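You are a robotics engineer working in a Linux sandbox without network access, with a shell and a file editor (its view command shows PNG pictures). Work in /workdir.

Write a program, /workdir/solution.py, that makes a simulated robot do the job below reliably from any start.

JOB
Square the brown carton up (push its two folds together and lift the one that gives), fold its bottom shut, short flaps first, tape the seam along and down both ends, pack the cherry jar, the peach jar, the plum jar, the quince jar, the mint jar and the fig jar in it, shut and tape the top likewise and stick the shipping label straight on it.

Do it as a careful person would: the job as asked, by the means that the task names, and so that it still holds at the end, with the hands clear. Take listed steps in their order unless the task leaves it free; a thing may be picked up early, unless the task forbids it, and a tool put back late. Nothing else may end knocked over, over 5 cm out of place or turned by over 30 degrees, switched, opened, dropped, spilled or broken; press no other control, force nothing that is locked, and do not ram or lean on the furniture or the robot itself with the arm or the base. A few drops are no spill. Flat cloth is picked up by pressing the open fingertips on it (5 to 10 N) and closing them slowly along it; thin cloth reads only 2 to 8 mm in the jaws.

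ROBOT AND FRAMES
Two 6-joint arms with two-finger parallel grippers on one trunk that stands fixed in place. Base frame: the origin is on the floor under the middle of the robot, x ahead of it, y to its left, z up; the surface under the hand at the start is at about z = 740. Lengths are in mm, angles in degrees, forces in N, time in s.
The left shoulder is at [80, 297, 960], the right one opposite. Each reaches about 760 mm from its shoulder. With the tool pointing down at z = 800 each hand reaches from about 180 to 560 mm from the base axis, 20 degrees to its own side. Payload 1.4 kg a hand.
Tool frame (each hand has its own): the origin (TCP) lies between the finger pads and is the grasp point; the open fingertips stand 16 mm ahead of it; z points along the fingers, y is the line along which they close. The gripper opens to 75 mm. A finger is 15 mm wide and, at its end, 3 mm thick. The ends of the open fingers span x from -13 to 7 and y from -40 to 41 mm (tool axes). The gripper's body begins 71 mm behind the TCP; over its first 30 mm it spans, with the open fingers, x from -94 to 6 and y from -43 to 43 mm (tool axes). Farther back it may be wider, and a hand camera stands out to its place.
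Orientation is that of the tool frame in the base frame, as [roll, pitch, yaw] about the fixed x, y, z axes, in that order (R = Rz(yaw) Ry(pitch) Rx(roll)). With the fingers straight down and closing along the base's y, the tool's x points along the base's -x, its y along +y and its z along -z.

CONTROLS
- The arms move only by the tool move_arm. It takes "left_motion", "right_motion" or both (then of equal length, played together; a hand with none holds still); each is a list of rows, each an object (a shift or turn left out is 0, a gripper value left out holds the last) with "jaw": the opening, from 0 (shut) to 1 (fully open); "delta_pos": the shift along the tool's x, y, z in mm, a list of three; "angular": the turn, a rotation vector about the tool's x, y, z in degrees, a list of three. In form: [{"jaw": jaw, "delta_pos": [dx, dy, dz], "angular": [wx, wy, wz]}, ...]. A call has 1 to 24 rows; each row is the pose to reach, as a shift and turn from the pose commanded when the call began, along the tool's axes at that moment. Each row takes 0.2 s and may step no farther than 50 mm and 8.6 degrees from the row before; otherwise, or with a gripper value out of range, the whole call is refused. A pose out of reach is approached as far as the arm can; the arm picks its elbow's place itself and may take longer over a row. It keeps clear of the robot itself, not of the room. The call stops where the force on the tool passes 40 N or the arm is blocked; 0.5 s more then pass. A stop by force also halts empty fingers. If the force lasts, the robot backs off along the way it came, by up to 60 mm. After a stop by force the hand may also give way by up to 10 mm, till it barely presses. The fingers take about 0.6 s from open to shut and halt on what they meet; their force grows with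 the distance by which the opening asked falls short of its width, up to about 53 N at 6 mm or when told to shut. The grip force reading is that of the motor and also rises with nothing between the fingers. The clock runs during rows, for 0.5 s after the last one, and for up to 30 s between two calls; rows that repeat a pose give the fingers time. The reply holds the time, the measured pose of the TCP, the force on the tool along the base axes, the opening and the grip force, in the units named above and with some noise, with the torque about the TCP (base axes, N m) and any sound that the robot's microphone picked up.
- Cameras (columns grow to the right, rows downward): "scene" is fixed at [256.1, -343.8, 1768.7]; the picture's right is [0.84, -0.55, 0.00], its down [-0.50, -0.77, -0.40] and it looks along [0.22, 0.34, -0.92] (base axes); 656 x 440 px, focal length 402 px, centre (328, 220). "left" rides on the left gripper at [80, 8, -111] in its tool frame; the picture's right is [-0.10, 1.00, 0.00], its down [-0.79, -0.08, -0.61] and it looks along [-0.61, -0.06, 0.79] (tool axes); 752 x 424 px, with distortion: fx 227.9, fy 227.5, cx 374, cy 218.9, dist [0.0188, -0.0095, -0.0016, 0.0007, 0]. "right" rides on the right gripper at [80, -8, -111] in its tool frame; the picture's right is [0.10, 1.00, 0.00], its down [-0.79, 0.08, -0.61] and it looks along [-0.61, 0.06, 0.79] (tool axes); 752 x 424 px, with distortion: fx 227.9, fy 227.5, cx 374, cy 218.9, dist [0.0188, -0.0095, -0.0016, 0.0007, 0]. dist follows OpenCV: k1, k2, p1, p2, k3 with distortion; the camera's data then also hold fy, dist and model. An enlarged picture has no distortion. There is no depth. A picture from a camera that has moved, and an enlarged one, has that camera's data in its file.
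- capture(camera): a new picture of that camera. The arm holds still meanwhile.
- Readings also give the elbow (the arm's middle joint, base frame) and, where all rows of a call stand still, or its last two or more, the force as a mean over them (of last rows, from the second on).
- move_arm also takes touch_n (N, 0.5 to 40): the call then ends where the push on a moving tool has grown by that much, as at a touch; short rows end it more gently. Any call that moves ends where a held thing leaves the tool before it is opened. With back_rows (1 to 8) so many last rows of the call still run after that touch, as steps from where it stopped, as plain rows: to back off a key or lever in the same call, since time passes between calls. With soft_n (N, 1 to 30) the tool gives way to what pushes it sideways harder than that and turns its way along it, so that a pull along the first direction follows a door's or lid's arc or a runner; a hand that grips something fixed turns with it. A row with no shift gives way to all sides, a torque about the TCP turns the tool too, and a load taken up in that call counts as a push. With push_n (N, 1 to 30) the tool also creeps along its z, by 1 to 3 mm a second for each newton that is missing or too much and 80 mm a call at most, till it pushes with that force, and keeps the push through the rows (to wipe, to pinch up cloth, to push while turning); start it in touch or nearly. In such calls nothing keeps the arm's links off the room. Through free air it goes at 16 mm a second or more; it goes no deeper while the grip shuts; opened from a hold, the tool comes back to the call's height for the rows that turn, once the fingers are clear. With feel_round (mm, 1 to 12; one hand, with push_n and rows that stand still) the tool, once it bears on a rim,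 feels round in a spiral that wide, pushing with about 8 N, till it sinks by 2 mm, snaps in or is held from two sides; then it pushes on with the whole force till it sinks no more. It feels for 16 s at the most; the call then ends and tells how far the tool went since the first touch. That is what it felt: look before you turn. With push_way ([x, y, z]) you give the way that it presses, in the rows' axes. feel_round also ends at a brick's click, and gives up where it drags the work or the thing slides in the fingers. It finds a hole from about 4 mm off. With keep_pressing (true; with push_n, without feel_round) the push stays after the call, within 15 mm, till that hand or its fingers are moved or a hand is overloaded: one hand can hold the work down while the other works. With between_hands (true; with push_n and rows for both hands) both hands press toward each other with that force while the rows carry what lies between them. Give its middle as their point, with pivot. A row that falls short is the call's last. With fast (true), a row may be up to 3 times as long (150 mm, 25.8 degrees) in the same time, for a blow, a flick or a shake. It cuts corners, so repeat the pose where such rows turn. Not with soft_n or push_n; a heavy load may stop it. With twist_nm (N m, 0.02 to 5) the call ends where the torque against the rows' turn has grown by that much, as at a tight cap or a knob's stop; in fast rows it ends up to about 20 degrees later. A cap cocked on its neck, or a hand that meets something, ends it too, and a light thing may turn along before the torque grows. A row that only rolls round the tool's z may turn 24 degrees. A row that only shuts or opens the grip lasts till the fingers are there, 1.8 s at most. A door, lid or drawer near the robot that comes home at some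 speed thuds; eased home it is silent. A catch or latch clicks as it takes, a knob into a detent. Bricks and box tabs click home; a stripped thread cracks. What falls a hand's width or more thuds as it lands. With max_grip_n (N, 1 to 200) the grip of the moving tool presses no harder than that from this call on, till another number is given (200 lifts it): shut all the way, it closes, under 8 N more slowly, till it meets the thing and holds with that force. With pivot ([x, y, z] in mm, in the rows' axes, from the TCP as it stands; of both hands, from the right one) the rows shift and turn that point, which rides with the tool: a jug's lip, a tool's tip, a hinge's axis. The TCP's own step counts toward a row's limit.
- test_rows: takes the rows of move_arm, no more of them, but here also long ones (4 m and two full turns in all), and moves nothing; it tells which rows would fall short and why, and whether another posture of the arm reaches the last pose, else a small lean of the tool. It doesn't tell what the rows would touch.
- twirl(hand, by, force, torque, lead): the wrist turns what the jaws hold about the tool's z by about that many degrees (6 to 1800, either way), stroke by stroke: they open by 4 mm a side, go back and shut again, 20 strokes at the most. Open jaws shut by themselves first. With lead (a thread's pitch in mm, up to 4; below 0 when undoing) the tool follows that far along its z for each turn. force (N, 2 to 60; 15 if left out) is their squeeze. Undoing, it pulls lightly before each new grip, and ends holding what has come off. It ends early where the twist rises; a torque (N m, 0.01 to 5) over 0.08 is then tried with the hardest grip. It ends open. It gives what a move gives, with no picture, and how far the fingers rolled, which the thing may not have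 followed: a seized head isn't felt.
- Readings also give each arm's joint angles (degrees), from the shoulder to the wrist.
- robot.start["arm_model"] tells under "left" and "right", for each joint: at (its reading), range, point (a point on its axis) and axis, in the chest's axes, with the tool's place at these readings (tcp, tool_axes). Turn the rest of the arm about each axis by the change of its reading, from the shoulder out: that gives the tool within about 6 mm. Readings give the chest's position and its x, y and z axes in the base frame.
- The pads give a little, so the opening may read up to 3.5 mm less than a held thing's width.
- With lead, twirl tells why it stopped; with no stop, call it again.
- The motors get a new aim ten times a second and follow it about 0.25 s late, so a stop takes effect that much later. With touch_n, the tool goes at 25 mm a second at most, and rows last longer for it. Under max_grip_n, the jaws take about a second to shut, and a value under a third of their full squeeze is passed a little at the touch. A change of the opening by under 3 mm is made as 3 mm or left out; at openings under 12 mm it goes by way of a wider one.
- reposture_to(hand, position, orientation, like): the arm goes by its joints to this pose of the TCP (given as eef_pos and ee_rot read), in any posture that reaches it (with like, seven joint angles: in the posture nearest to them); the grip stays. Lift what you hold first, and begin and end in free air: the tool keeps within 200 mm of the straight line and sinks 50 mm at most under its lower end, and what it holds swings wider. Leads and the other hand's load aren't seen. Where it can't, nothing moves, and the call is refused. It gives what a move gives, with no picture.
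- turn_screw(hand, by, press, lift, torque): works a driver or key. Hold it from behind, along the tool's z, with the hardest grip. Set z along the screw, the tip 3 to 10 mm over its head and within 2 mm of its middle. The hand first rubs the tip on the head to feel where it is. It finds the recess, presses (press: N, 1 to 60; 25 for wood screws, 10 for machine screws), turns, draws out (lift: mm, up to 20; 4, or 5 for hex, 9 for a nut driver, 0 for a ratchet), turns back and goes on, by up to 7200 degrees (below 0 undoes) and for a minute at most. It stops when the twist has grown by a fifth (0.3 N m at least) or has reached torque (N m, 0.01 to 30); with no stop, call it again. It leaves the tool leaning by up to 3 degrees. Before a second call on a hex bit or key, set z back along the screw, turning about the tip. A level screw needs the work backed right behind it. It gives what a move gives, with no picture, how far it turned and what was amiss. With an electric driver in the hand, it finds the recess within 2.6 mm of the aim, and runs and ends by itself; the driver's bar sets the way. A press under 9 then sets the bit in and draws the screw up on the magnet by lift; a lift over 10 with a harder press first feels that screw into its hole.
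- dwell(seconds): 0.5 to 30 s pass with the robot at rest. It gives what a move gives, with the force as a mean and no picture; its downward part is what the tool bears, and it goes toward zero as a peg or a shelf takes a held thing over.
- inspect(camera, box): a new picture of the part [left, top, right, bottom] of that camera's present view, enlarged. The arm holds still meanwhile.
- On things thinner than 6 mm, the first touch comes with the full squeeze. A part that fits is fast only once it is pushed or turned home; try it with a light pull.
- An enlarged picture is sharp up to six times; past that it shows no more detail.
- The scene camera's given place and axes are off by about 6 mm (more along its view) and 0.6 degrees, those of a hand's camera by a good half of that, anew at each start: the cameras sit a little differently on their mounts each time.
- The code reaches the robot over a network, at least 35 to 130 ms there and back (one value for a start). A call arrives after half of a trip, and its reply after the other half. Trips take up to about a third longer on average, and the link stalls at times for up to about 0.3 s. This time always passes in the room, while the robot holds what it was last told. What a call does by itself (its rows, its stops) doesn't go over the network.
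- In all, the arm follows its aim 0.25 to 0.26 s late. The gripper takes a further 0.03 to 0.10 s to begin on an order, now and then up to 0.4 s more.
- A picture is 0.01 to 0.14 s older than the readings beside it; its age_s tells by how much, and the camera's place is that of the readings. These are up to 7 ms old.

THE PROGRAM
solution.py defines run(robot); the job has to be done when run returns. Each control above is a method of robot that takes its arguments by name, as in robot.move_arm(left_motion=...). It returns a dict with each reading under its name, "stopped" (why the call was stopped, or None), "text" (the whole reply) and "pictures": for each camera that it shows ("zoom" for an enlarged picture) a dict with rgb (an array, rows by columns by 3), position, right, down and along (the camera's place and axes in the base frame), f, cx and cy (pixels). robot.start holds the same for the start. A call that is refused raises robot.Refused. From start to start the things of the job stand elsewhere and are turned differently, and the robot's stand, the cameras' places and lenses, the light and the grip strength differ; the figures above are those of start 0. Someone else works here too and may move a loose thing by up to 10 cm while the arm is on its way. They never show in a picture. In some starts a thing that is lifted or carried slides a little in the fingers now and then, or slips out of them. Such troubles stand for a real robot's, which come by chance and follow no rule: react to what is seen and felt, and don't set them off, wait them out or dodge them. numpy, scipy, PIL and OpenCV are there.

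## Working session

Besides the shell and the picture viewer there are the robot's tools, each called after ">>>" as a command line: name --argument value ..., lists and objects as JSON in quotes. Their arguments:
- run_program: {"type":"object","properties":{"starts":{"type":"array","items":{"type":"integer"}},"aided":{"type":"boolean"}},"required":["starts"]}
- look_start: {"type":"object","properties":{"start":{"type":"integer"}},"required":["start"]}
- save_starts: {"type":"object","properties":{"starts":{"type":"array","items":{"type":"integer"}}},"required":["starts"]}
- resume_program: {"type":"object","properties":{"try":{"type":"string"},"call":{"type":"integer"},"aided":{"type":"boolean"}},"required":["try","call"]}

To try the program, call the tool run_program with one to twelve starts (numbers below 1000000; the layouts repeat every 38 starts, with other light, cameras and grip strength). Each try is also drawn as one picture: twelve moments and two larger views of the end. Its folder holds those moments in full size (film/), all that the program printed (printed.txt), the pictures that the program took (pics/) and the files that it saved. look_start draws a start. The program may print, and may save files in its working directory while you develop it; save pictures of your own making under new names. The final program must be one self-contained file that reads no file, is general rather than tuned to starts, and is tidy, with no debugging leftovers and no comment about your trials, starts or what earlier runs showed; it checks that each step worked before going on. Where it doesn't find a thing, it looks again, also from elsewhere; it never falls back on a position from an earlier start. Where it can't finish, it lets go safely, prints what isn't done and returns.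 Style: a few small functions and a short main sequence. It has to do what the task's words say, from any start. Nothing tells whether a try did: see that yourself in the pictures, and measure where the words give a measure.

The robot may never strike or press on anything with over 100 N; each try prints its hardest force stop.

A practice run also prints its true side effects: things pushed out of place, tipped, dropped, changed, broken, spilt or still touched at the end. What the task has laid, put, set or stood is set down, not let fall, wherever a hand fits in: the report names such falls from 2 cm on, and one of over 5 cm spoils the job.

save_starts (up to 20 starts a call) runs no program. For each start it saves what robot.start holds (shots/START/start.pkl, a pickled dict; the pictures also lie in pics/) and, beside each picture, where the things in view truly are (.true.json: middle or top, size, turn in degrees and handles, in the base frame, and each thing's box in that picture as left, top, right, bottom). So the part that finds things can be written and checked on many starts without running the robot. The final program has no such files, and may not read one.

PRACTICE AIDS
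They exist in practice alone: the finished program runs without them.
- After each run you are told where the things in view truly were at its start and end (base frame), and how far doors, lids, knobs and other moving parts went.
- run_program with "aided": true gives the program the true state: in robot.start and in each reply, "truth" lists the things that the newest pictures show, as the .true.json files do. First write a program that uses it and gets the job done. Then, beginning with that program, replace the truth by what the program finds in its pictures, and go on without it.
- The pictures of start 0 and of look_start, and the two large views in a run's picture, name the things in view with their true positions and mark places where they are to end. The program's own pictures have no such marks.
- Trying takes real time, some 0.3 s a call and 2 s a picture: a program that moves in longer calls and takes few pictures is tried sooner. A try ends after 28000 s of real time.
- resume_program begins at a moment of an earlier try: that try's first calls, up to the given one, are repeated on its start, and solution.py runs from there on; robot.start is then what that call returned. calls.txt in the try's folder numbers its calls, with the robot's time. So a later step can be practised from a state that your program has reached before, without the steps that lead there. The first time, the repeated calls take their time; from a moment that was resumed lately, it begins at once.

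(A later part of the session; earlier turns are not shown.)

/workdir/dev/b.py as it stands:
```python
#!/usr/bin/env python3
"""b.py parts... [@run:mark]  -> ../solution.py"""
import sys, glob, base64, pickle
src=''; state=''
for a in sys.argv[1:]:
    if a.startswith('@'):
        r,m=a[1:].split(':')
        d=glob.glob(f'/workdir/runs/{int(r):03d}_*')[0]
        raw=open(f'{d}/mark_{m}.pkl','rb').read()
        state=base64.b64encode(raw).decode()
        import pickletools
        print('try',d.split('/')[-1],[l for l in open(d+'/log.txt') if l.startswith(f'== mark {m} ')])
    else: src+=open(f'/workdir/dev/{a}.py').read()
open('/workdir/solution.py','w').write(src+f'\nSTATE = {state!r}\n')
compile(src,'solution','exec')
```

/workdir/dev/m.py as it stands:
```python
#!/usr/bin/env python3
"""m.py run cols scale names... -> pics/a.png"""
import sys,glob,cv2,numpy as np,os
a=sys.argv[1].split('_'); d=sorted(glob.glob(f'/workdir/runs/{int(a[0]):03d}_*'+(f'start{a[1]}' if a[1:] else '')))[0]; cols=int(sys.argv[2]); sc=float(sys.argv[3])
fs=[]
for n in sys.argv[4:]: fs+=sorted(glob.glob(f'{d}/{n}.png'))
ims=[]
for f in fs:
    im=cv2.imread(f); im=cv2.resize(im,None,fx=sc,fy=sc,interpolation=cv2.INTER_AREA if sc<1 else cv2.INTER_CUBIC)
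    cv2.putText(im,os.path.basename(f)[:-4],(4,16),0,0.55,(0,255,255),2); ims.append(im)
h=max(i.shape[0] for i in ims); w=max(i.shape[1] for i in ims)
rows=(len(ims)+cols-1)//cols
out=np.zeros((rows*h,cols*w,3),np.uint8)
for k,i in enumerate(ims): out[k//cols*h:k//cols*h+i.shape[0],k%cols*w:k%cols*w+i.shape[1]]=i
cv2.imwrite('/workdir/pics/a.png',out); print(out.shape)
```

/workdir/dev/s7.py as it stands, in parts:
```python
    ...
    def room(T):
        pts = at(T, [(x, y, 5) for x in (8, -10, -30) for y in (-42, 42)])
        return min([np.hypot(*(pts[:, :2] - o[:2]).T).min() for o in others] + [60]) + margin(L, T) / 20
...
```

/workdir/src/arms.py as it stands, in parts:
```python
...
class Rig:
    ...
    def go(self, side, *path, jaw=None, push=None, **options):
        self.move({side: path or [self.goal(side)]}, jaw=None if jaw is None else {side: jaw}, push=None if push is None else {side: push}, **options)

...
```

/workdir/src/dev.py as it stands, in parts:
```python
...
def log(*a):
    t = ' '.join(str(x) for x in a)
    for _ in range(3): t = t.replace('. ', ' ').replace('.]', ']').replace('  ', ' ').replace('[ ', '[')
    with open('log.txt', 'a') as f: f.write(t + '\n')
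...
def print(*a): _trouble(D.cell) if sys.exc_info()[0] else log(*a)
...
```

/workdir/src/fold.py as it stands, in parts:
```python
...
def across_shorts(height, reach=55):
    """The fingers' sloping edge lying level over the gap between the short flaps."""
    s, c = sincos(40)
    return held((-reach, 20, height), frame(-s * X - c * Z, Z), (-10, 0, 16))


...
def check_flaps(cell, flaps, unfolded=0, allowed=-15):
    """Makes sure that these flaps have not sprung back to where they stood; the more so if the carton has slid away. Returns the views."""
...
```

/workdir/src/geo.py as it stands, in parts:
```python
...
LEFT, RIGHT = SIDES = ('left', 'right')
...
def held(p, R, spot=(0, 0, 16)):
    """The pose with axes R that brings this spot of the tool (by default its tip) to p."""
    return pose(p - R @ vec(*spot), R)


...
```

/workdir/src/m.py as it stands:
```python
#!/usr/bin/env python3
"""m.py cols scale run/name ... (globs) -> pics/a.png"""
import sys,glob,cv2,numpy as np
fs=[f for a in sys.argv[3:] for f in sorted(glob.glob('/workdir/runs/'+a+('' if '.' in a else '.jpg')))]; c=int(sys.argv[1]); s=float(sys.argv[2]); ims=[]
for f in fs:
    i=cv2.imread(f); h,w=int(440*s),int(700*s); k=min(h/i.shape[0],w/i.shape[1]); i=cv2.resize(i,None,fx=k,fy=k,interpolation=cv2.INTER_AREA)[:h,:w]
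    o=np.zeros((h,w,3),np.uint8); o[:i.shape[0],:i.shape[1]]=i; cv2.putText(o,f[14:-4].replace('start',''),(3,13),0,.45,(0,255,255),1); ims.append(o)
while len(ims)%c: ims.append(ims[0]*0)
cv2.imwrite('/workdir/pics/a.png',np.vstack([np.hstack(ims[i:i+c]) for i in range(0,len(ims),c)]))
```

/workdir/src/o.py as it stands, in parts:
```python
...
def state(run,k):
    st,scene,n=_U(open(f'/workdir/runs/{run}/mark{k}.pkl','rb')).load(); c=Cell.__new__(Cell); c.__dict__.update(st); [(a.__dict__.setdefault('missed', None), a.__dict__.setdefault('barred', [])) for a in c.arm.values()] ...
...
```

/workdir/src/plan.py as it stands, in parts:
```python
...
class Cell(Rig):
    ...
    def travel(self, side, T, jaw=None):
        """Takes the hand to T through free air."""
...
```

View /workdir/pics/a.png

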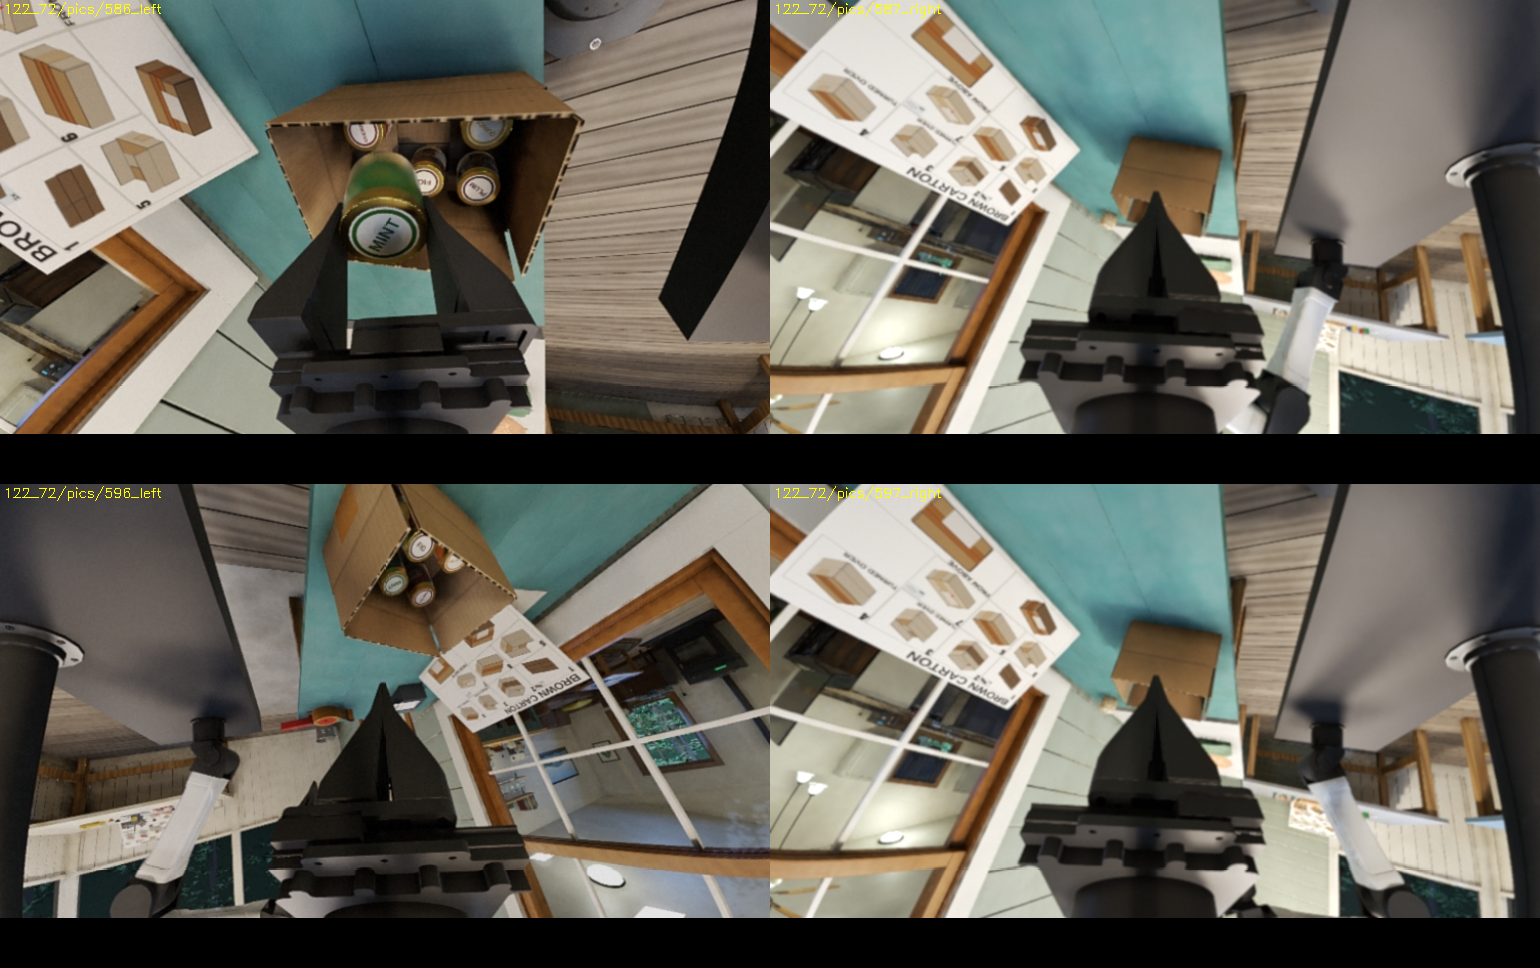

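```bash
cd /workdir/runs; python3 - <<'E'
import glob,re,collections,numpy as np
S=collections.defaultdict(list)
for f in glob.glob('1[012][2389]_start*/log.txt')+glob.glob('122_start*/log.txt'):
    st=None
    for l in open(f):
        if l.startswith('=='): st=int(l.split()[1])
        m=re.match(r' likelier (\(.*\)) (\d+) (-?\d+)',l)
        if m: S[st,m[1],m[2]].append((int(m[3]),f.split('/')[0]))
for k in sorted(S):
    v=sorted(set(S[k]),reverse=True); print(k,len(v),'median',np.median([a for a,_ in v]),[(a,b.replace('start','')) for a,b in v[:5]])
E
cd ../src; grep -n "likelier\|check_flaps" *.py | grep -v "^dev\|^dry\|^x"; sed -n '/^def bring/,$p' shift.py
```

```text
(4, '(1, 3)', '0') 47 median -124.0 [(-12, '109_0'), (-21, '109_30'), (-26, '112_48'), (-42, '103_13'), (-63, '109_0')]
(5, '(0, 2)', '0') 44 median -161.5 [(-50, '103_11'), (-108, '108_27'), (-113, '103_13'), (-115, '109_0'), (-131, '122_67')]
(5, '(1, 3)', '0') 4 median -99.0 [(-78, '103_7'), (-90, '103_15'), (-108, '103_7'), (-128, '103_15')]
(6, '(0, 2)', '52') 44 median -44.0 [(8, '109_30'), (-12, '112_50'), (-14, '112_43'), (-15, '122_68'), (-17, '103_13')]
(9, '(0,)', '0') 42 median -230.0 [(-59, '122_72'), (-173, '108_36'), (-187, '122_61'), (-188, '109_33'), (-191, '112_50')]
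(9, '(1, 3)', '0') 43 median -208.0 [(-121, '109_33'), (-166, '109_30'), (-171, '112_41'), (-172, '122_69'), (-178, '112_48')]
(10, '(0, 2)', '0') 41 median -398.0 [(-178, '108_22'), (-274, '108_20'), (-339, '112_50'), (-352, '122_65'), (-361, '109_25')]
(11, '(0, 2)', '52') 40 median -163.0 [(-28, '108_22'), (-63, '108_20'), (-69, '108_7'), (-99, '122_61'), (-99, '108_19')]
fold.py:74:def check_flaps(cell, flaps, unfolded=0, allowed=-15):
fold.py:78:    if likelier(views, carton, flaps, unfolded) + norm(carton.state[:2] - before) > allowed:
fold.py:93:    check_flaps(cell, (1, 3))
fold.py:116:    check_flaps(cell, (0, 2))
fold.py:123:    check_flaps(cell, (1, 3))
fold.py:137:    check_flaps(cell, (0,))
fold.py:147:    check_flaps(cell, (0, 2))
survey.py:69:def likelier(views, carton, flaps, bend):
tape.py:82:    carton, views = cell.room.carton, check_flaps(cell, (0, 2), 52, 45)
def bring(cell, needs, body=np.zeros((0, 3)), enough=7, least=-5):
    """Moves the carton until the hands' needs, and these points of what they carry, fit where it stands. Returns its level frame."""
    carton, miss = cell.room.carton, 0
    for tries_left in range(5, -1, -1):
        ease = carton_place(cell, needs, np.vstack([body, 0 * Z]), level(carton)[2, 3], footing(carton), carton.state[None, :3])[1]
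        if ease > enough or not tries_left:
            break
        mover, hold, place, better = plan_stage(cell, needs, np.vstack([body, shell(carton)]), tries_left > 3)
        if better < ease + 2 or better < 2 < ease:
            break
        aim = place + miss
        mover(cell, hold, path_to(carton, aim))
        carton.state[:3] = aim
        see_carton(cell)
        miss = 0.7 * np.clip(aim - carton.state[:3], (-20, -20, -6), (20, 20, 6))
    if ease < least:
        raise Trouble('there is no room to work on the carton')
    return level(carton)


def resting(F, points):
    """The pose F, raised or lowered until the lowest of these points in it is on the table."""
    return raised(F, TABLE - at(F, points)[:, 2].min())


def tumble(carton, axle):
    """The poses, in the carton's level frame, through which it swings a quarter turn about this rising axle, hangs, and is set down."""
    points = corners(*carton.bounds()) @ carton.axes.T
    poses = [raised(resting(held(axle, rot(Y, angle), axle), points), -level(carton)[2, 3]) for angle in range(0, 91, 5)]
    heights = np.array([at(P, axle)[2] for P in poses])
    swing = [raised(P, lift) for P, lift in zip(poses, np.maximum.accumulate(heights) - heights + np.linspace(8, 14, len(poses)))]
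    return swing + swing[-1:] * 8 + [raised(poses[-1], 20), raised(poses[-1], 8), raised(poses[-1], -3)]


def tip_over(cell):
    """Turns the carton a quarter turn away from the robot. It is held behind its centre of mass, so that its weight swings it the same way."""
    carton = cell.room.carton
    lying = carton.axes[2, 2] < 0.5
    axle = vec(-30, 0, 0) if lying else vec(-32, 0, -6)
    holds, moves = hugs(0, axle, ((-62, -40), (-55, -48), (-45, -58), (-35, -35))), tumble(carton, axle)
    bring(cell, [(side, T @ pose(off * HUG_OUT[side])) for side, T in holds[1].items() for off in (0, 35)], enough=2 if lying else 7)
    body = np.vstack([at(move, shell(carton)) for move in moves[::6] + moves[-1:]])
    _, hold, place, ease = plan_shift(cell, [(hug, hold) for hold in holds], [], body, [moves[10], moves[18], moves[-1]])
    if ease < 0:
        raise Trouble('there is no room to turn the carton over')
    path = path_to(carton, place)
    end, form = (*(path[-1] @ moves[-1])[:2, 3], place[2]), carton.state[3:]
    carton.else_forms = [(np.eye(3), np.r_[end, form]), (rot(Y, 90), np.r_[end, form]), (np.eye(3), np.r_[end, 180 - form[0], form[[5, 8, 7, 6, 1, 4, 3, 2]]])]
    hug(cell, hold, [path[0], *[raised(F, 8) for F in path], *[path[-1] @ move for move in moves]])
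    carton.axes, carton.state = carton.else_forms.pop(1 + lying)
    see_carton(cell)


def turn_over(cell):
    for _ in range(4):
        if cell.room.carton.state[8] < 45:
            tip_over(cell)
    if cell.room.carton.state[8] < 45:
        raise Trouble('the carton does not turn over')
```

```bash
cd /workdir/src && cat fold.py
```

```text
# ---------------------------------------------------------------- folding the flaps

def flap_point(k, bend, off, radius):
    """A point this far off the outer face of flap k when it is bent in."""
    s, c = sincos(bend)
    crease = 111.75 * OUT[k] + 42 * Z if k % 2 else 76.75 * OUT[k] + 46 * Z
    return crease + radius * (c * Z - s * OUT[k]) + (CARD / 2 + 1 + off) * (c * OUT[k] + s * Z)


def on_short(k, bend, off=0):
    R = rot(Y, OUT[k, 0] * np.interp(bend, (0, 90, 150), (38, 35, 20))) @ frame(-Z, OUT[k])
    return held(flap_point(k, bend, off, 52), R, (np.interp(bend, (0, 60, 130), (-10, -2, 7)), 0, 16))


def on_long(k, bend, off=0, along=-50):
    return held(flap_point(k, bend, off, 57) + along * X, rot(X, -OUT[k, 1] * np.interp(bend, (0, 90), (28, 32))) @ rot(Y, -31) @ DOWN)


def on_first_long(k, bend, off=0):
    return on_long(k, bend, off, -70)


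def across_shorts(height, reach=55):
    """The fingers' sloping edge lying level over the gap between the short flaps."""
    s, c = sincos(40)
    return held((-reach, 20, height), frame(-s * X - c * Z, Z), (-10, 0, 16))


SHORTS, LONGS = {LEFT: 3, RIGHT: 1}, {LEFT: 2, RIGHT: 0}
SHORT_NEEDS = [(side, T) for side, k in SHORTS.items() for T in (raised(on_short(k, 0, 18), 30), on_short(k, 0, 18), on_short(k, 60), on_short(k, 135))]
LONG_NEEDS = [(side, on_long(k, bend, off)) for side, k in LONGS.items() for bend, off in ((0, 18), (90, 0))]
FIRST_LONG_NEEDS = [(RIGHT, across_shorts(40)), (RIGHT, across_shorts(130, 30)), (LEFT, on_first_long(0, 0, 18)), (LEFT, on_first_long(0, 90))]


def face_flaps(cell, F, finger, flaps):
    """Brings each hand's fingertips to its flap (flaps: side to k) as that stands."""
    bends = cell.room.carton.state[4:8]
    for side, k in flaps.items():
        cell.travel(side, raised(F @ finger(k, bends[k], 18), 30), jaw=0)
    confirm(cell)
    cell.move({side: [F @ finger(k, bends[k], off) for off in (15, 0)] for side, k in flaps.items()}, step=10)


def fold(cell, F, finger, flaps, last, first=-90):
    """Folds the flaps in from where they stand, or from the first bend, to the last. Fingertips that trail push harder, and are waited for."""
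    arms, ks, state = [cell.arm[side] for side in flaps], np.array(list(flaps.values())), cell.room.carton.state[4:8]
    forces, bend, waits, trailing = np.array([max(norm(arm.push), 3) for arm in arms]), max(state[ks].min(), first), 0, False
    while (bend < last or trailing) and waits < 4:
        bend = min(bend + 10.3 * (not trailing), last)
        s, c = sincos(bend)
        ways = -(c * OUT[ks] + s * Z) @ F[:3, :3].T
        cell.move({side: F @ finger(k, bend) for side, k in flaps.items()}, step=7, push=dict(zip(flaps, forces[:, None] * ways)))
        lags = np.array([arm.behind() @ way for arm, way in zip(arms, ways)])
        forces, trailing = np.clip(forces + 0.4 * lags, 0, min(7 + bend / 8, 18)), lags.max() > 8 + 2 * waits
        waits += trailing
        state[ks] = np.maximum(state[ks], 0.6 * (bend - 8.5))
    if waits > 3:
        state[ks] = 0
        raise Trouble('a flap jams')


def leave_flaps(cell, F, finger, flaps, bend):
    """Gives the creases time to set, then lets the flaps spring back from this bend."""
    cell.call('dwell', seconds=10)
    rest = 0.64 * (bend - 8.5)
    cell.move({side: [F @ finger(k, b) for b in np.linspace(bend, rest, 4)[1:]] + [F @ finger(k, min(rest - 8, 65), 25)] for side, k in flaps.items()},
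              step=12, push=dict.fromkeys(flaps, 0 * Z))
    cell.move({side: raised(cell.goal(side), 50) for side in flaps})
    cell.room.carton.state[4:8][list(flaps.values())] = rest


def check_flaps(cell, flaps, unfolded=0, allowed=-15):
    """Makes sure that these flaps have not sprung back to where they stood; the more so if the carton has slid away. Returns the views."""
    carton, before = cell.room.carton, cell.room.carton.state[:2].copy()
    views = see_carton(cell)
    if likelier(views, carton, flaps, unfolded) + norm(carton.state[:2] - before) > allowed:
        carton.state[4:8][list(flaps)] = unfolded
        raise Trouble('the flaps do not stay down')
    return views


def fold_shorts(cell, F, bend):
    face_flaps(cell, F, on_short, SHORTS)
    fold(cell, F, on_short, SHORTS, bend)
    leave_flaps(cell, F, on_short, SHORTS, bend)


def fold_bottom_shorts(cell):
    """They are pressed far into the empty carton, so that they stay down by themselves."""
    fold_shorts(cell, bring(cell, SHORT_NEEDS), 149)
    check_flaps(cell, (1, 3))


def face_longs(cell):
    """Brings the carton, if that can be, to where it can also be taped, and the hands to its long flaps. Returns its level frame."""
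    bring(cell, LONG_NEEDS + TAPE_NEEDS, TAPE_BODY, 4, -np.inf)
    F = bring(cell, LONG_NEEDS, enough=0)
    face_flaps(cell, F, on_long, LONGS)
    return F


def fold_bottom_longs(cell):
    """If they jam, the short flaps have risen into their way, and are pressed in again."""
    carton = cell.room.carton
    if carton.state[5] < 75 and carton.state[[4, 6]].max() < 30:
        fold_bottom_shorts(cell)
    F = face_longs(cell)
    try:
        fold(cell, F, on_long, LONGS, 90)
    except Trouble:
        carton.state[[5, 7]] = 70
        raise
    leave_flaps(cell, F, on_long, LONGS, 90)
    check_flaps(cell, (0, 2))


def fold_top_shorts(cell):
    """They rise again over the jars, so the right hand holds them down until the first long flap is over them."""
    F, first = bring(cell, SHORT_NEEDS + FIRST_LONG_NEEDS + [(LEFT, raised(pinch(2, 38), height)) for height in (0, 70)]), {LEFT: 0}
    fold_shorts(cell, F, 108)
    check_flaps(cell, (1, 3))
    F = level(cell.room.carton)
    cell.travel(RIGHT, F @ across_shorts(135))
    cell.go(RIGHT, F @ across_shorts(72), step=12)
    cell.arm[RIGHT].spot = vec(-50, 0, -18)
    cell.go(RIGHT, F @ across_shorts(40), step=5, push=-9 * Z)
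    face_flaps(cell, F, on_first_long, first)
    fold(cell, F, on_first_long, first, 41)
    cell.go(RIGHT, F @ across_shorts(70), F @ across_shorts(135, 30), push=0 * Z, step=12)
    cell.arm[RIGHT].unload()
    cell.rest(RIGHT)
    fold(cell, F, on_first_long, first, 90, 41)
    leave_flaps(cell, F, on_first_long, first, 90)
    cell.room.carton.state[[5, 7]] = 88
    check_flaps(cell, (0,))


def fold_top_longs(cell):
    """The right hand presses the first one down, and so holds the carton, while the left one folds the second."""
    F = face_longs(cell)
    fold(cell, F, on_long, {RIGHT: 0}, 90)
    cell.go(RIGHT, push=-18 * Z)
    fold(cell, F, on_long, {LEFT: 2}, 90)
    leave_flaps(cell, F, on_long, LONGS, 90)
    check_flaps(cell, (0, 2))
```

```bash
cd /workdir/src && cat main.py && wc -l *.py && cat e b.py
```

```text
# ---------------------------------------------------------------- the job

STEPS = [survey, clear_jars, park_gun, square_up, fold_bottom_shorts, fold_bottom_longs, tape_seam, turn_over,
         pack_jars, fold_top_shorts, fold_top_longs, tape_seam, stick_label, return_gun]


def back_off(cell, side):
    """Lets a hand's push go, and takes the hand out of the work; it draws back farther from card that it pinches."""
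    arm = cell.arm[side]
    for _ in range(3):
        pinching = 1 < arm.width < 8
        ways = [raised(arm.true() @ pose((0, 0, -back)), up) for back, up in (((55, 0), (45, 25), (35, 60)) if pinching else ((10, 60), (40, 30), (50, 0), (0, 0)))]
        with suppress(Trouble):
            cell.go(side, arm.true(), push=0 * Z, jaw=None if arm.thing or arm.width < 1 else arm.width + 20, hold=2)
            cell.go(side, max(ways, key=lambda T: min(margin(side, T), 2)), step=15)
        if not pinching or cell.grip(side, 0) < 1:
            return


def let_go(cell):
    """Gets both hands clear and empty, and finds what they have missed or lost."""
    for side, arm in cell.arm.items():
        if arm.thing and abs(arm.width - arm.thing.width) > 8:
            arm.missed, T = arm.thing, arm.true() @ inv(arm.grip)
            cell.release(side, (*T[:2, 3], bearing(T[:3, 0])), 40)
        back_off(cell, side)
    for side in (RIGHT, LEFT):
        with suppress(Trouble):
            if not cell.arm[side].thing and not cell.arm[side].missed:
                cell.rest(side)
    for side, arm in cell.arm.items():
        if arm.missed:
            (seek_jar if isinstance(arm.missed, Jar) else seek_gun)(cell, side, arm.missed)
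        elif isinstance(arm.thing, Jar):
            follow_jars(cell, side)
            store_jar(cell, side)
        elif arm.thing:
            put(cell, side, arm.thing.state)
        arm.missed = None
        arm.unload()


def attempt(cell, step, tries=10):
    """Does a step; after a trouble it clears up and tries again. Returns whether the step was done."""
    for arm in cell.arm.values():
        arm.barred.clear()
    for k in range(tries):
        try:
            if k:
                let_go(cell)
            if k and cell.room.gun_home:
                see_carton(cell)
            step(cell)
            return True
        except (Trouble, cell.robot.Refused) as trouble:
            print(f'{step.__name__}: {trouble}')
    return False


def run(robot):
    cell = Cell(robot)
    for k, step in enumerate(STEPS):
        if not attempt(cell, step):
            attempt(cell, let_go, 3)
            if cell.room.gun_park is not None:
                attempt(cell, return_gun, 2)
            print('not done:', ', '.join(left.__name__ for left in STEPS[k:]))
            return
    12 a1.py
    19 a2.py
    14 a3.py
   176 arms.py
    14 b.py
    19 chk.py
   122 dev.py
    43 dry.py
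    10 ed.py
   218 fetch.py
   147 fold.py
   197 geo.py
     9 m.py
    70 main.py
    46 o.py
     8 p.py
   142 pack.py
   147 plan.py
   169 room.py
   198 shift.py
   199 sight.py
   158 square.py
   115 survey.py
   112 tape.py
   160 things.py
     8 v.py
    47 w.py
    15 x1.py
    22 x2.py
     5 x20.py
    10 x3.py
     4 x4.py
    28 x5.py
    17 x6.py
    32 x7.py
    22 x8.py
    23 x9.py
    16 y1.py
    21 y2.py
    15 y3.py
    13 y4.py
  2822 total
#!/bin/bash
cd /workdir/src; (echo 'from ed import *'; cat) | OMP_NUM_THREADS=1 python3 -
#!/usr/bin/env python3
"""b.py final | b.py LAST [RUN_startN:step] [extra.py ...]"""
import sys,base64,zlib,re
P='geo arms sight things room plan survey fetch shift square fold tape pack main'.split()
src=''.join(open(f'/workdir/src/{p}.py').read() for p in P)
if sys.argv[1]!='final':
    st={}; extra=''
    for a in sys.argv[2:]:
        if ':' in a:
            run,k=a.split(':'); st[a]=(int(k),base64.b64encode(zlib.compress(open(f'/workdir/runs/{run}/mark{k}.pkl','rb').read())).decode())
            print(run,re.findall(rf'== {k} \w+ call \d+',open(f'/workdir/runs/{run}/log.txt').read()))
        else: extra+=open('/workdir/src/'+a).read()
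    src+=open('/workdir/src/dev.py').read()+f'\nLAST={int(sys.argv[1])}\nSTATE={st!r}\n'+extra
open('/workdir/solution.py','w').write(src); compile(src,'solution.py','exec'); print(src.count('\n'),'lines')
```

```bash
cd /workdir/src && cp fold.py fold_122.txt && ./e <<'E'
sub('fold.py','''def across_shorts(height, reach=55):''','''def across_shorts(height, reach=55, aside=28):''')
sub('fold.py','''held((-reach, 20, height)''','''held((-reach, aside, height)''')
sub('fold.py','''    cell.travel(RIGHT, F @ across_shorts(135))
    cell.go(RIGHT, F @ across_shorts(72), step=12)''','''    cell.travel(RIGHT, F @ across_shorts(135, aside=20))
    cell.go(RIGHT, F @ across_shorts(72, aside=20), step=12)''')
sub('fold.py','''first, 41)''','''first, 49)''')
sub('fold.py','''first, 90, 41)''','''first, 90, 49)''')
E
grep -n "49" fold.py; grep -n "def likelier" -A22 *.py | head -60; grep -n "^OUT" *.py; cat dev.py
```

```text
92:    fold_shorts(cell, bring(cell, SHORT_NEEDS), 149)
130:    fold(cell, F, on_first_long, first, 49)
134:    fold(cell, F, on_first_long, first, 90, 49)
survey.py:69:def likelier(views, carton, flaps, bend):
survey.py-70-    """How much better the views bear out the carton with these flaps at this bend than with them as they are thought to be."""
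survey.py-71-    def score():
survey.py-72-        found = [edges(view, Outline(view, carton, carton.state, 7), 2)[:2] for view in views]
survey.py-73-        return sum(hits.sum() - 0.62 * seen.sum() for seen, hits in found)
survey.py-74-
survey.py-75-    before, thought = score(), carton.state.copy()
survey.py-76-    carton.state[4:8][list(flaps)] = bend
survey.py-77-    after, carton.state = score(), thought
survey.py-78-    return after - before
survey.py-79-
survey.py-80-
survey.py-81-def find_form(views, carton, wide):
survey.py-82-    """Finds the carton in the likeliest of the forms that its last handling may have left it in. Returns whether it did."""
survey.py-83-    fits = [(0.1, carton.axes, carton.state)]
survey.py-84-    for carton.axes, state in [(carton.axes, carton.state), *carton.else_forms]:
survey.py-85-        carton.state = state
survey.py-86-        fits.append((refind(views, carton, wide), carton.axes, np.r_[carton.state[:4], state[4:]]))
survey.py-87-        if fits[-1][0] > 0.85:
survey.py-88-            break
survey.py-89-    support, carton.axes, carton.state = max(fits, key=lambda fit: fit[0])
survey.py-90-    return support > 0.1
survey.py-91-
shift.py:5:OUT = np.array([-Y, X, Y, -X])

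# ======== dev wrapper
import pickle, base64, sys, traceback, types, zlib, io, time as _time
np.set_printoptions(precision=1, suppress=True, linewidth=220)
RIPS = 0; TRIES = 4; D = types.SimpleNamespace(n=0, now={}, scene=None, shots=0, cell=None)
def log(*a):
    t = ' '.join(str(x) for x in a)
    for _ in range(3): t = t.replace('. ', ' ').replace('.]', ']').replace('  ', ' ').replace('[ ', '[')
    with open('log.txt', 'a') as f: f.write(t + '\n')
def truth(): return {t['name'].replace('brown carton ', ''): t for t in D.now.get('truth', [])}
_call = Rig.call
def _c(self, name, **a):
    D.n += 1
    r = _call(self, name, **a)
    D.now.update({k: v for k, v in r.items() if k != 'pictures'})
    if 'heard' in r.get('text', ''):
        h = r['text'][r['text'].index('heard'):].split('\n')[0]
        if RIPS or 'rip' not in h or 'snap' in h: log(f'   [{D.n}] {h[:90]}')
    if r.get('stopped') or 'out of reach' in r.get('text', ''): log(f'   [{D.n}] STOP', (r['stopped'] or '')[:85], [l[:200] for l in r['text'].split('\n') if 'reach' in l]); open('stops.txt', 'a').write(f'[{D.n}] ' + r['text'] + '\n' + str({s: (A.lag().round(1), A.angles) for s, A in self.arm.items()}) + '\n')
    return r
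Rig.call = _c
def show(tag='', sides=SIDES):
    out = f'   [{D.n}] {tag}'
    for s in sides:
        A = D.cell.arm[s]; T = A.true(); d = gap(A.goal, T); d[:3] = -A.behind()
        out += f' | {s[0]} {at(T, A.spot).round()} off {d[:3].round()} P{A.force().round()} w{A.width}'
    log(out)
def snap(name, P=None, r=230, cam='scene'):
    if P is None: p = D.cell.call('capture', camera=cam)['pictures'][cam]
    else:
        sc = D.scene; d = np.asarray(P, float) - sc['position']; z = d @ sc['along']
        u, v, h = sc['cx'] + sc['f'] * (d @ sc['right']) / z, sc['cy'] + sc['f'] * (d @ sc['down']) / z, r * sc['f'] / z
        p = D.cell.call('inspect', camera='scene', box=[int(x) for x in (max(0, u - 1.49 * h), max(0, v - h), min(655, u + 1.49 * h), min(439, v + h))])['pictures']['zoom']
    cv2.imwrite(f'{name}.jpg', p['rgb'][:, :, ::-1])
NOM = {'left wall': (111.5,0,0), 'right wall': (-111.5,0,0), 'front wall': (0,-76.5,0), 'back wall': (0,76.5,0)}
for _w in list(NOM):
    for _e, _s in (('top', 1), ('bottom', -1)): NOM[_w.split()[0] + f' {_e} flap'] = NOM[_w][:2] + (_s * (42 if _w[0] in 'lr' else 46),)
def box(name):
    c = D.cell.room.carton; snap(name, vec(*c.state[:2], 830)); t = truth(); out = ''
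    if 'brown carton' in t: t['front wall'] = t['brown carton']
    ks = [k for k in NOM if k in t]
    if len(ks) > 3 and c.state[3] < 172:
        a = np.array([NOM[k] for k in ks], float); b = np.array([t[k]['pivot' if 'flap' in k else 'centre'] for k in ks])
        Rm = Rotation.align_vectors(b - b.mean(0), a - a.mean(0))[0].as_matrix(); p = b.mean(0) - Rm @ a.mean(0)
        out = f'true {p.round()} az {wrapped(bearing(Rm[:, 1]) - 90 + 45, 180) - 45:.0f} up {Rm[2, 2]:.2f}'
    log(f'   [{D.n}] {name}', 'est', c.state[:8].round(), 'sup', getattr(D, 'sup', [])[-3:], out, ' '.join(sorted(''.join(w[0] for w in k.split()) + ':%.0f' % v['now'] for k, v in t.items() if 'now' in v)))
_view = Cell.view
def _v(self, side):
    v = _view(self, side); D.views = (getattr(D, 'views', []) + [v])[-4:]; return v
Cell.view = _v
def dump_views(name):
    for k, v in enumerate(getattr(D, 'views', [])):
        im = np.clip(v.rgb[:, :, ::-1] * np.where(v.clear, 1, .6)[..., None], 0, 255).astype(np.uint8)
        for t in D.cell.room.things():
            o = Outline(v, t, t.state, 7)
            if o.shown.any():
                u, z = v.project(o.points)
                for j in np.flatnonzero(o.shown & (z > 20)): cv2.circle(im, tuple(np.clip(u[j], -9, 2000).round().astype(int).tolist()), 1, (0, 255, 0) if o.rim[j] else (255, 255, 0), -1)
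        cv2.imwrite(f'{name}{k}.jpg', im)
class _P(pickle.Pickler):
    def persistent_id(self, o):
        return o.__name__ if isinstance(o, type) and o.__name__ in globals() and globals()[o.__name__] is o and o.__module__ == Cell.__module__ else None
class _U(pickle.Unpickler):
    def persistent_load(self, n): return globals()[n]
def mark(k):
    f = io.BytesIO(); _P(f).dump(({a: b for a, b in D.cell.__dict__.items() if a != 'robot'}, D.scene, D.n)); open(f'mark{k}.pkl', 'wb').write(f.getvalue())
_best = Cell.best_place
def _b(self, spots, *a, **k):
    r = _best(self, spots, *a, **k); D.plans = getattr(D, 'plans', []) + [(len(spots) == 1, r)]; return r
Cell.best_place = _b
def _wrap(name, before=None, after=None):
    f = globals()[name]
    def g(*a, **k):
        if before: before(*a, **k)
        r = f(*a, **k)
        if after: after(r, *a, **k)
        return r
    g.__name__ = name; globals()[name] = g
_wrap('plan_shift', after=lambda r, *a, **k: r[0] and log('   shift', r[0].__name__, ''.join(s[0] for s in r[1]), D.cell.room.carton.state[:3].round(), 'to', r[2].round(), 'ease %.0f' % r[3]))
_wrap('bring', after=lambda r, *a, **k: log('   at', D.cell.room.carton.state[:3].round(), 'ease %.0f' % [p for p in D.plans if p[0]][-1][1][1]))
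_wrap('put', before=lambda cell, side, place: log('   put', cell.arm[side].thing.name, side[0], cell.arm[side].thing.state.round(), '->', np.round(place), 'w', cell.arm[side].width))
_wrap('likelier', after=lambda r, views, carton, flaps, bend: log('   likelier', flaps, bend, round(r)))
_wrap('check_gun', after=lambda r, cell: _gun(cell))
def _gun(cell):
    a = cell.arm[RIGHT]; t = truth().get('red tape gun'); d = t and 'handles' in t and (a.true() @ inv(a.grip))[:3, :3].T @ (vec(*t['centre']) - t['handles'][0])
    log('   gun in hand', D.fit[0].round(1), round(D.fit[1], 2), 'rest pitch', t and 'handles' in t and np.round(-np.degrees(np.arctan2(d[2], d[0])), 1), t and 'handles' in t and at(inv(a.true() @ inv(a.grip)), t['handles'][0]).round())
_refine = refine
def refine(view, thing, *a, **k):
    r = _refine(view, thing, *a, **k)
    if isinstance(thing, HeldGun): D.fit = thing.state + r[0][:4], r[2]
    return r
def _keep(v):
    return dict({k: getattr(v, k) for k in ('tool', 'faults', 'mount', 'lens')}, side=v.arm.side, fault=v.arm.fault, clear=zlib.compress(np.packbits(v.clear)), at=v.at)
_vi = View.__init__
def _vinit(self, arm, other, picture): _vi(self, arm, other, picture); self.at = picture['position']
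View.__init__ = _vinit
_refind = refind
def refind(views, thing, wide=False):
    before = thing.state.copy(); r = _refind(views, thing, wide); D.sup = getattr(D, 'sup', []) + [round(float(r), 2)]
    with open('refind.pkl', 'ab') as f: pickle.dump(dict(n=D.n, by=traceback.extract_stack()[-2].name, name=thing.name, axes=getattr(thing, 'axes', None), before=before, after=thing.state.copy(), found=r, truth=truth(), views=[_keep(v) for v in views]), f)
    return r
def _trouble(cell):
    e = sys.exc_info(); D.k = getattr(D, 'k', 0) + 1
    log('TROUBLE', D.k, str(e[1])[:50], ' < '.join(f'{f.name}:{f.lineno}' for f in traceback.extract_tb(e[2])[:0:-1] if f.name not in ('g', '_m', 'move', 'go', 'grip', 'press'))); show(); box(f'tr{D.k}'); dump_views(f'v{D.k}_')
    any(w in str(e[1]) for w in ('jar', 'gun', 'held', 'label')) and log('   truth', {k.split()[0 if 'jar' in k else -1]: np.round(v['centre']).tolist() for k, v in truth().items() if ('jar' in k or 'gun' in k or 'label' in k) and 'centre' in v})
def print(*a): _trouble(D.cell) if sys.exc_info()[0] else log(*a)
def run(robot):
    cell = D.cell = Cell(robot); first = 0
    if STATE and robot.start['time_s'] > 1:
        sts = [(k, *_U(io.BytesIO(zlib.decompress(base64.b64decode(b)))).load()) for k, b in STATE.values()]
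        first, st, D.scene, D.n = min(sts, key=lambda e: sum(norm(gap(e[1]['arm'][s].reading, cell.arm[s].reading)) for s in SIDES)); cell.__dict__.update(st); cell.room.kept = cell.room.kept or []; [(a.__dict__.setdefault('missed', None), a.__dict__.setdefault('barred', [])) for a in cell.arm.values()]; cell.room.carton.__dict__.setdefault('else_forms', [])
    else: D.scene = {k: v for k, v in robot.start['pictures']['scene'].items() if k != 'rgb'}
    for k, step in list(enumerate(STEPS))[first:LAST + 1]:
        mark(k); t0 = _time.process_time(); log(f'== {k} {step.__name__} call {D.n} t {D.now.get("time_s", 0):.0f}')
        try:
            step = globals()[step.__name__]
            assert attempt(cell, step, TRIES)
        except (Exception, SystemExit) as e:
            log('FAILED', repr(e), ' < '.join(f'{f.name}:{f.lineno}' for f in traceback.extract_tb(sys.exc_info()[2])[:0:-1])); show(); box('fail'); mark(99); return
        if k > 2: box(f's{k}')
        if k == 0: r = cell.room; log('   c', r.carton.state[:3].round(), 'b', r.board and r.board.state.round(), 'g', r.gun.state.round(), 'l', r.label.state.round(), 'edge', round(400 - r.inland(vec(400, 0, 0))), [j.state[:2].round().tolist() for j in r.jars])
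    mark(LAST + 1); log(f'== {LAST + 1} end call {D.n} t {D.now.get("time_s", 0):.0f} mem {__import__("resource").getrusage(0).ru_maxrss} cpu {_time.process_time():.0f}')
```

```bash
cd /workdir/src && ./e <<'E'
sub('fold.py','''    cell.room.carton.state[[5, 7]] = 88
    check_flaps(cell, (0,))
''','''    cell.room.carton.state[[5, 7]] = 88
    try:
        check_flaps(cell, (0,), allowed=-110)
    except Trouble:
        cell.room.carton.state[[5, 7]] = 63
        raise
''')
E
sed -n 112,145p fold.py; (OMP_NUM_THREADS=1 OPENBLAS_NUM_THREADS=1 timeout 400 python3 dry.py 1 13 2>&1 | tail -20); ./m.py 4 .55 '122*/far*'
```

```text
    except Trouble:
        carton.state[[5, 7]] = 70
        raise
    leave_flaps(cell, F, on_long, LONGS, 90)
    check_flaps(cell, (0, 2))


def fold_top_shorts(cell):
    """They rise again over the jars, so the right hand holds them down until the first long flap is over them."""
    F, first = bring(cell, SHORT_NEEDS + FIRST_LONG_NEEDS + [(LEFT, raised(pinch(2, 38), height)) for height in (0, 70)]), {LEFT: 0}
    fold_shorts(cell, F, 108)
    check_flaps(cell, (1, 3))
    F = level(cell.room.carton)
    cell.travel(RIGHT, F @ across_shorts(135, aside=20))
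    cell.go(RIGHT, F @ across_shorts(72, aside=20), step=12)
    cell.arm[RIGHT].spot = vec(-50, 0, -18)
    cell.go(RIGHT, F @ across_shorts(40), step=5, push=-9 * Z)
    face_flaps(cell, F, on_first_long, first)
    fold(cell, F, on_first_long, first, 49)
    cell.go(RIGHT, F @ across_shorts(70), F @ across_shorts(135, 30), push=0 * Z, step=12)
    cell.arm[RIGHT].unload()
    cell.rest(RIGHT)
    fold(cell, F, on_first_long, first, 90, 49)
    leave_flaps(cell, F, on_first_long, first, 90)
    cell.room.carton.state[[5, 7]] = 88
    try:
        check_flaps(cell, (0,), allowed=-110)
    except Trouble:
        cell.room.carton.state[[5, 7]] = 63
        raise


def fold_top_longs(cell):
    """The right hand presses the first one down, and so holds the carton, while the left one folds the second."""
Traceback (most recent call last):
  File "/workdir/src/dry.py", line 32, in one
    step(c)
    ~~~~^^^
  File "sol", line 1875, in fold_top_shorts
TypeError: one.<locals>.<lambda>() got an unexpected keyword argument 'allowed'
"""

The above exception was the direct cause of the following exception:

Traceback (most recent call last):
  File "/workdir/src/dry.py", line 43, in <module>
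    for line in p.imap(one,[(runs[s],seed+s) for s in pick]): print(line,flush=True)
                ~~~~~~^^^^^^^^^^^^^^^^^^^^^^^^^^^^^^^^^^^^^^
TypeError: one.<locals>.<lambda>() got an unexpected keyword argument 'allowed'
```

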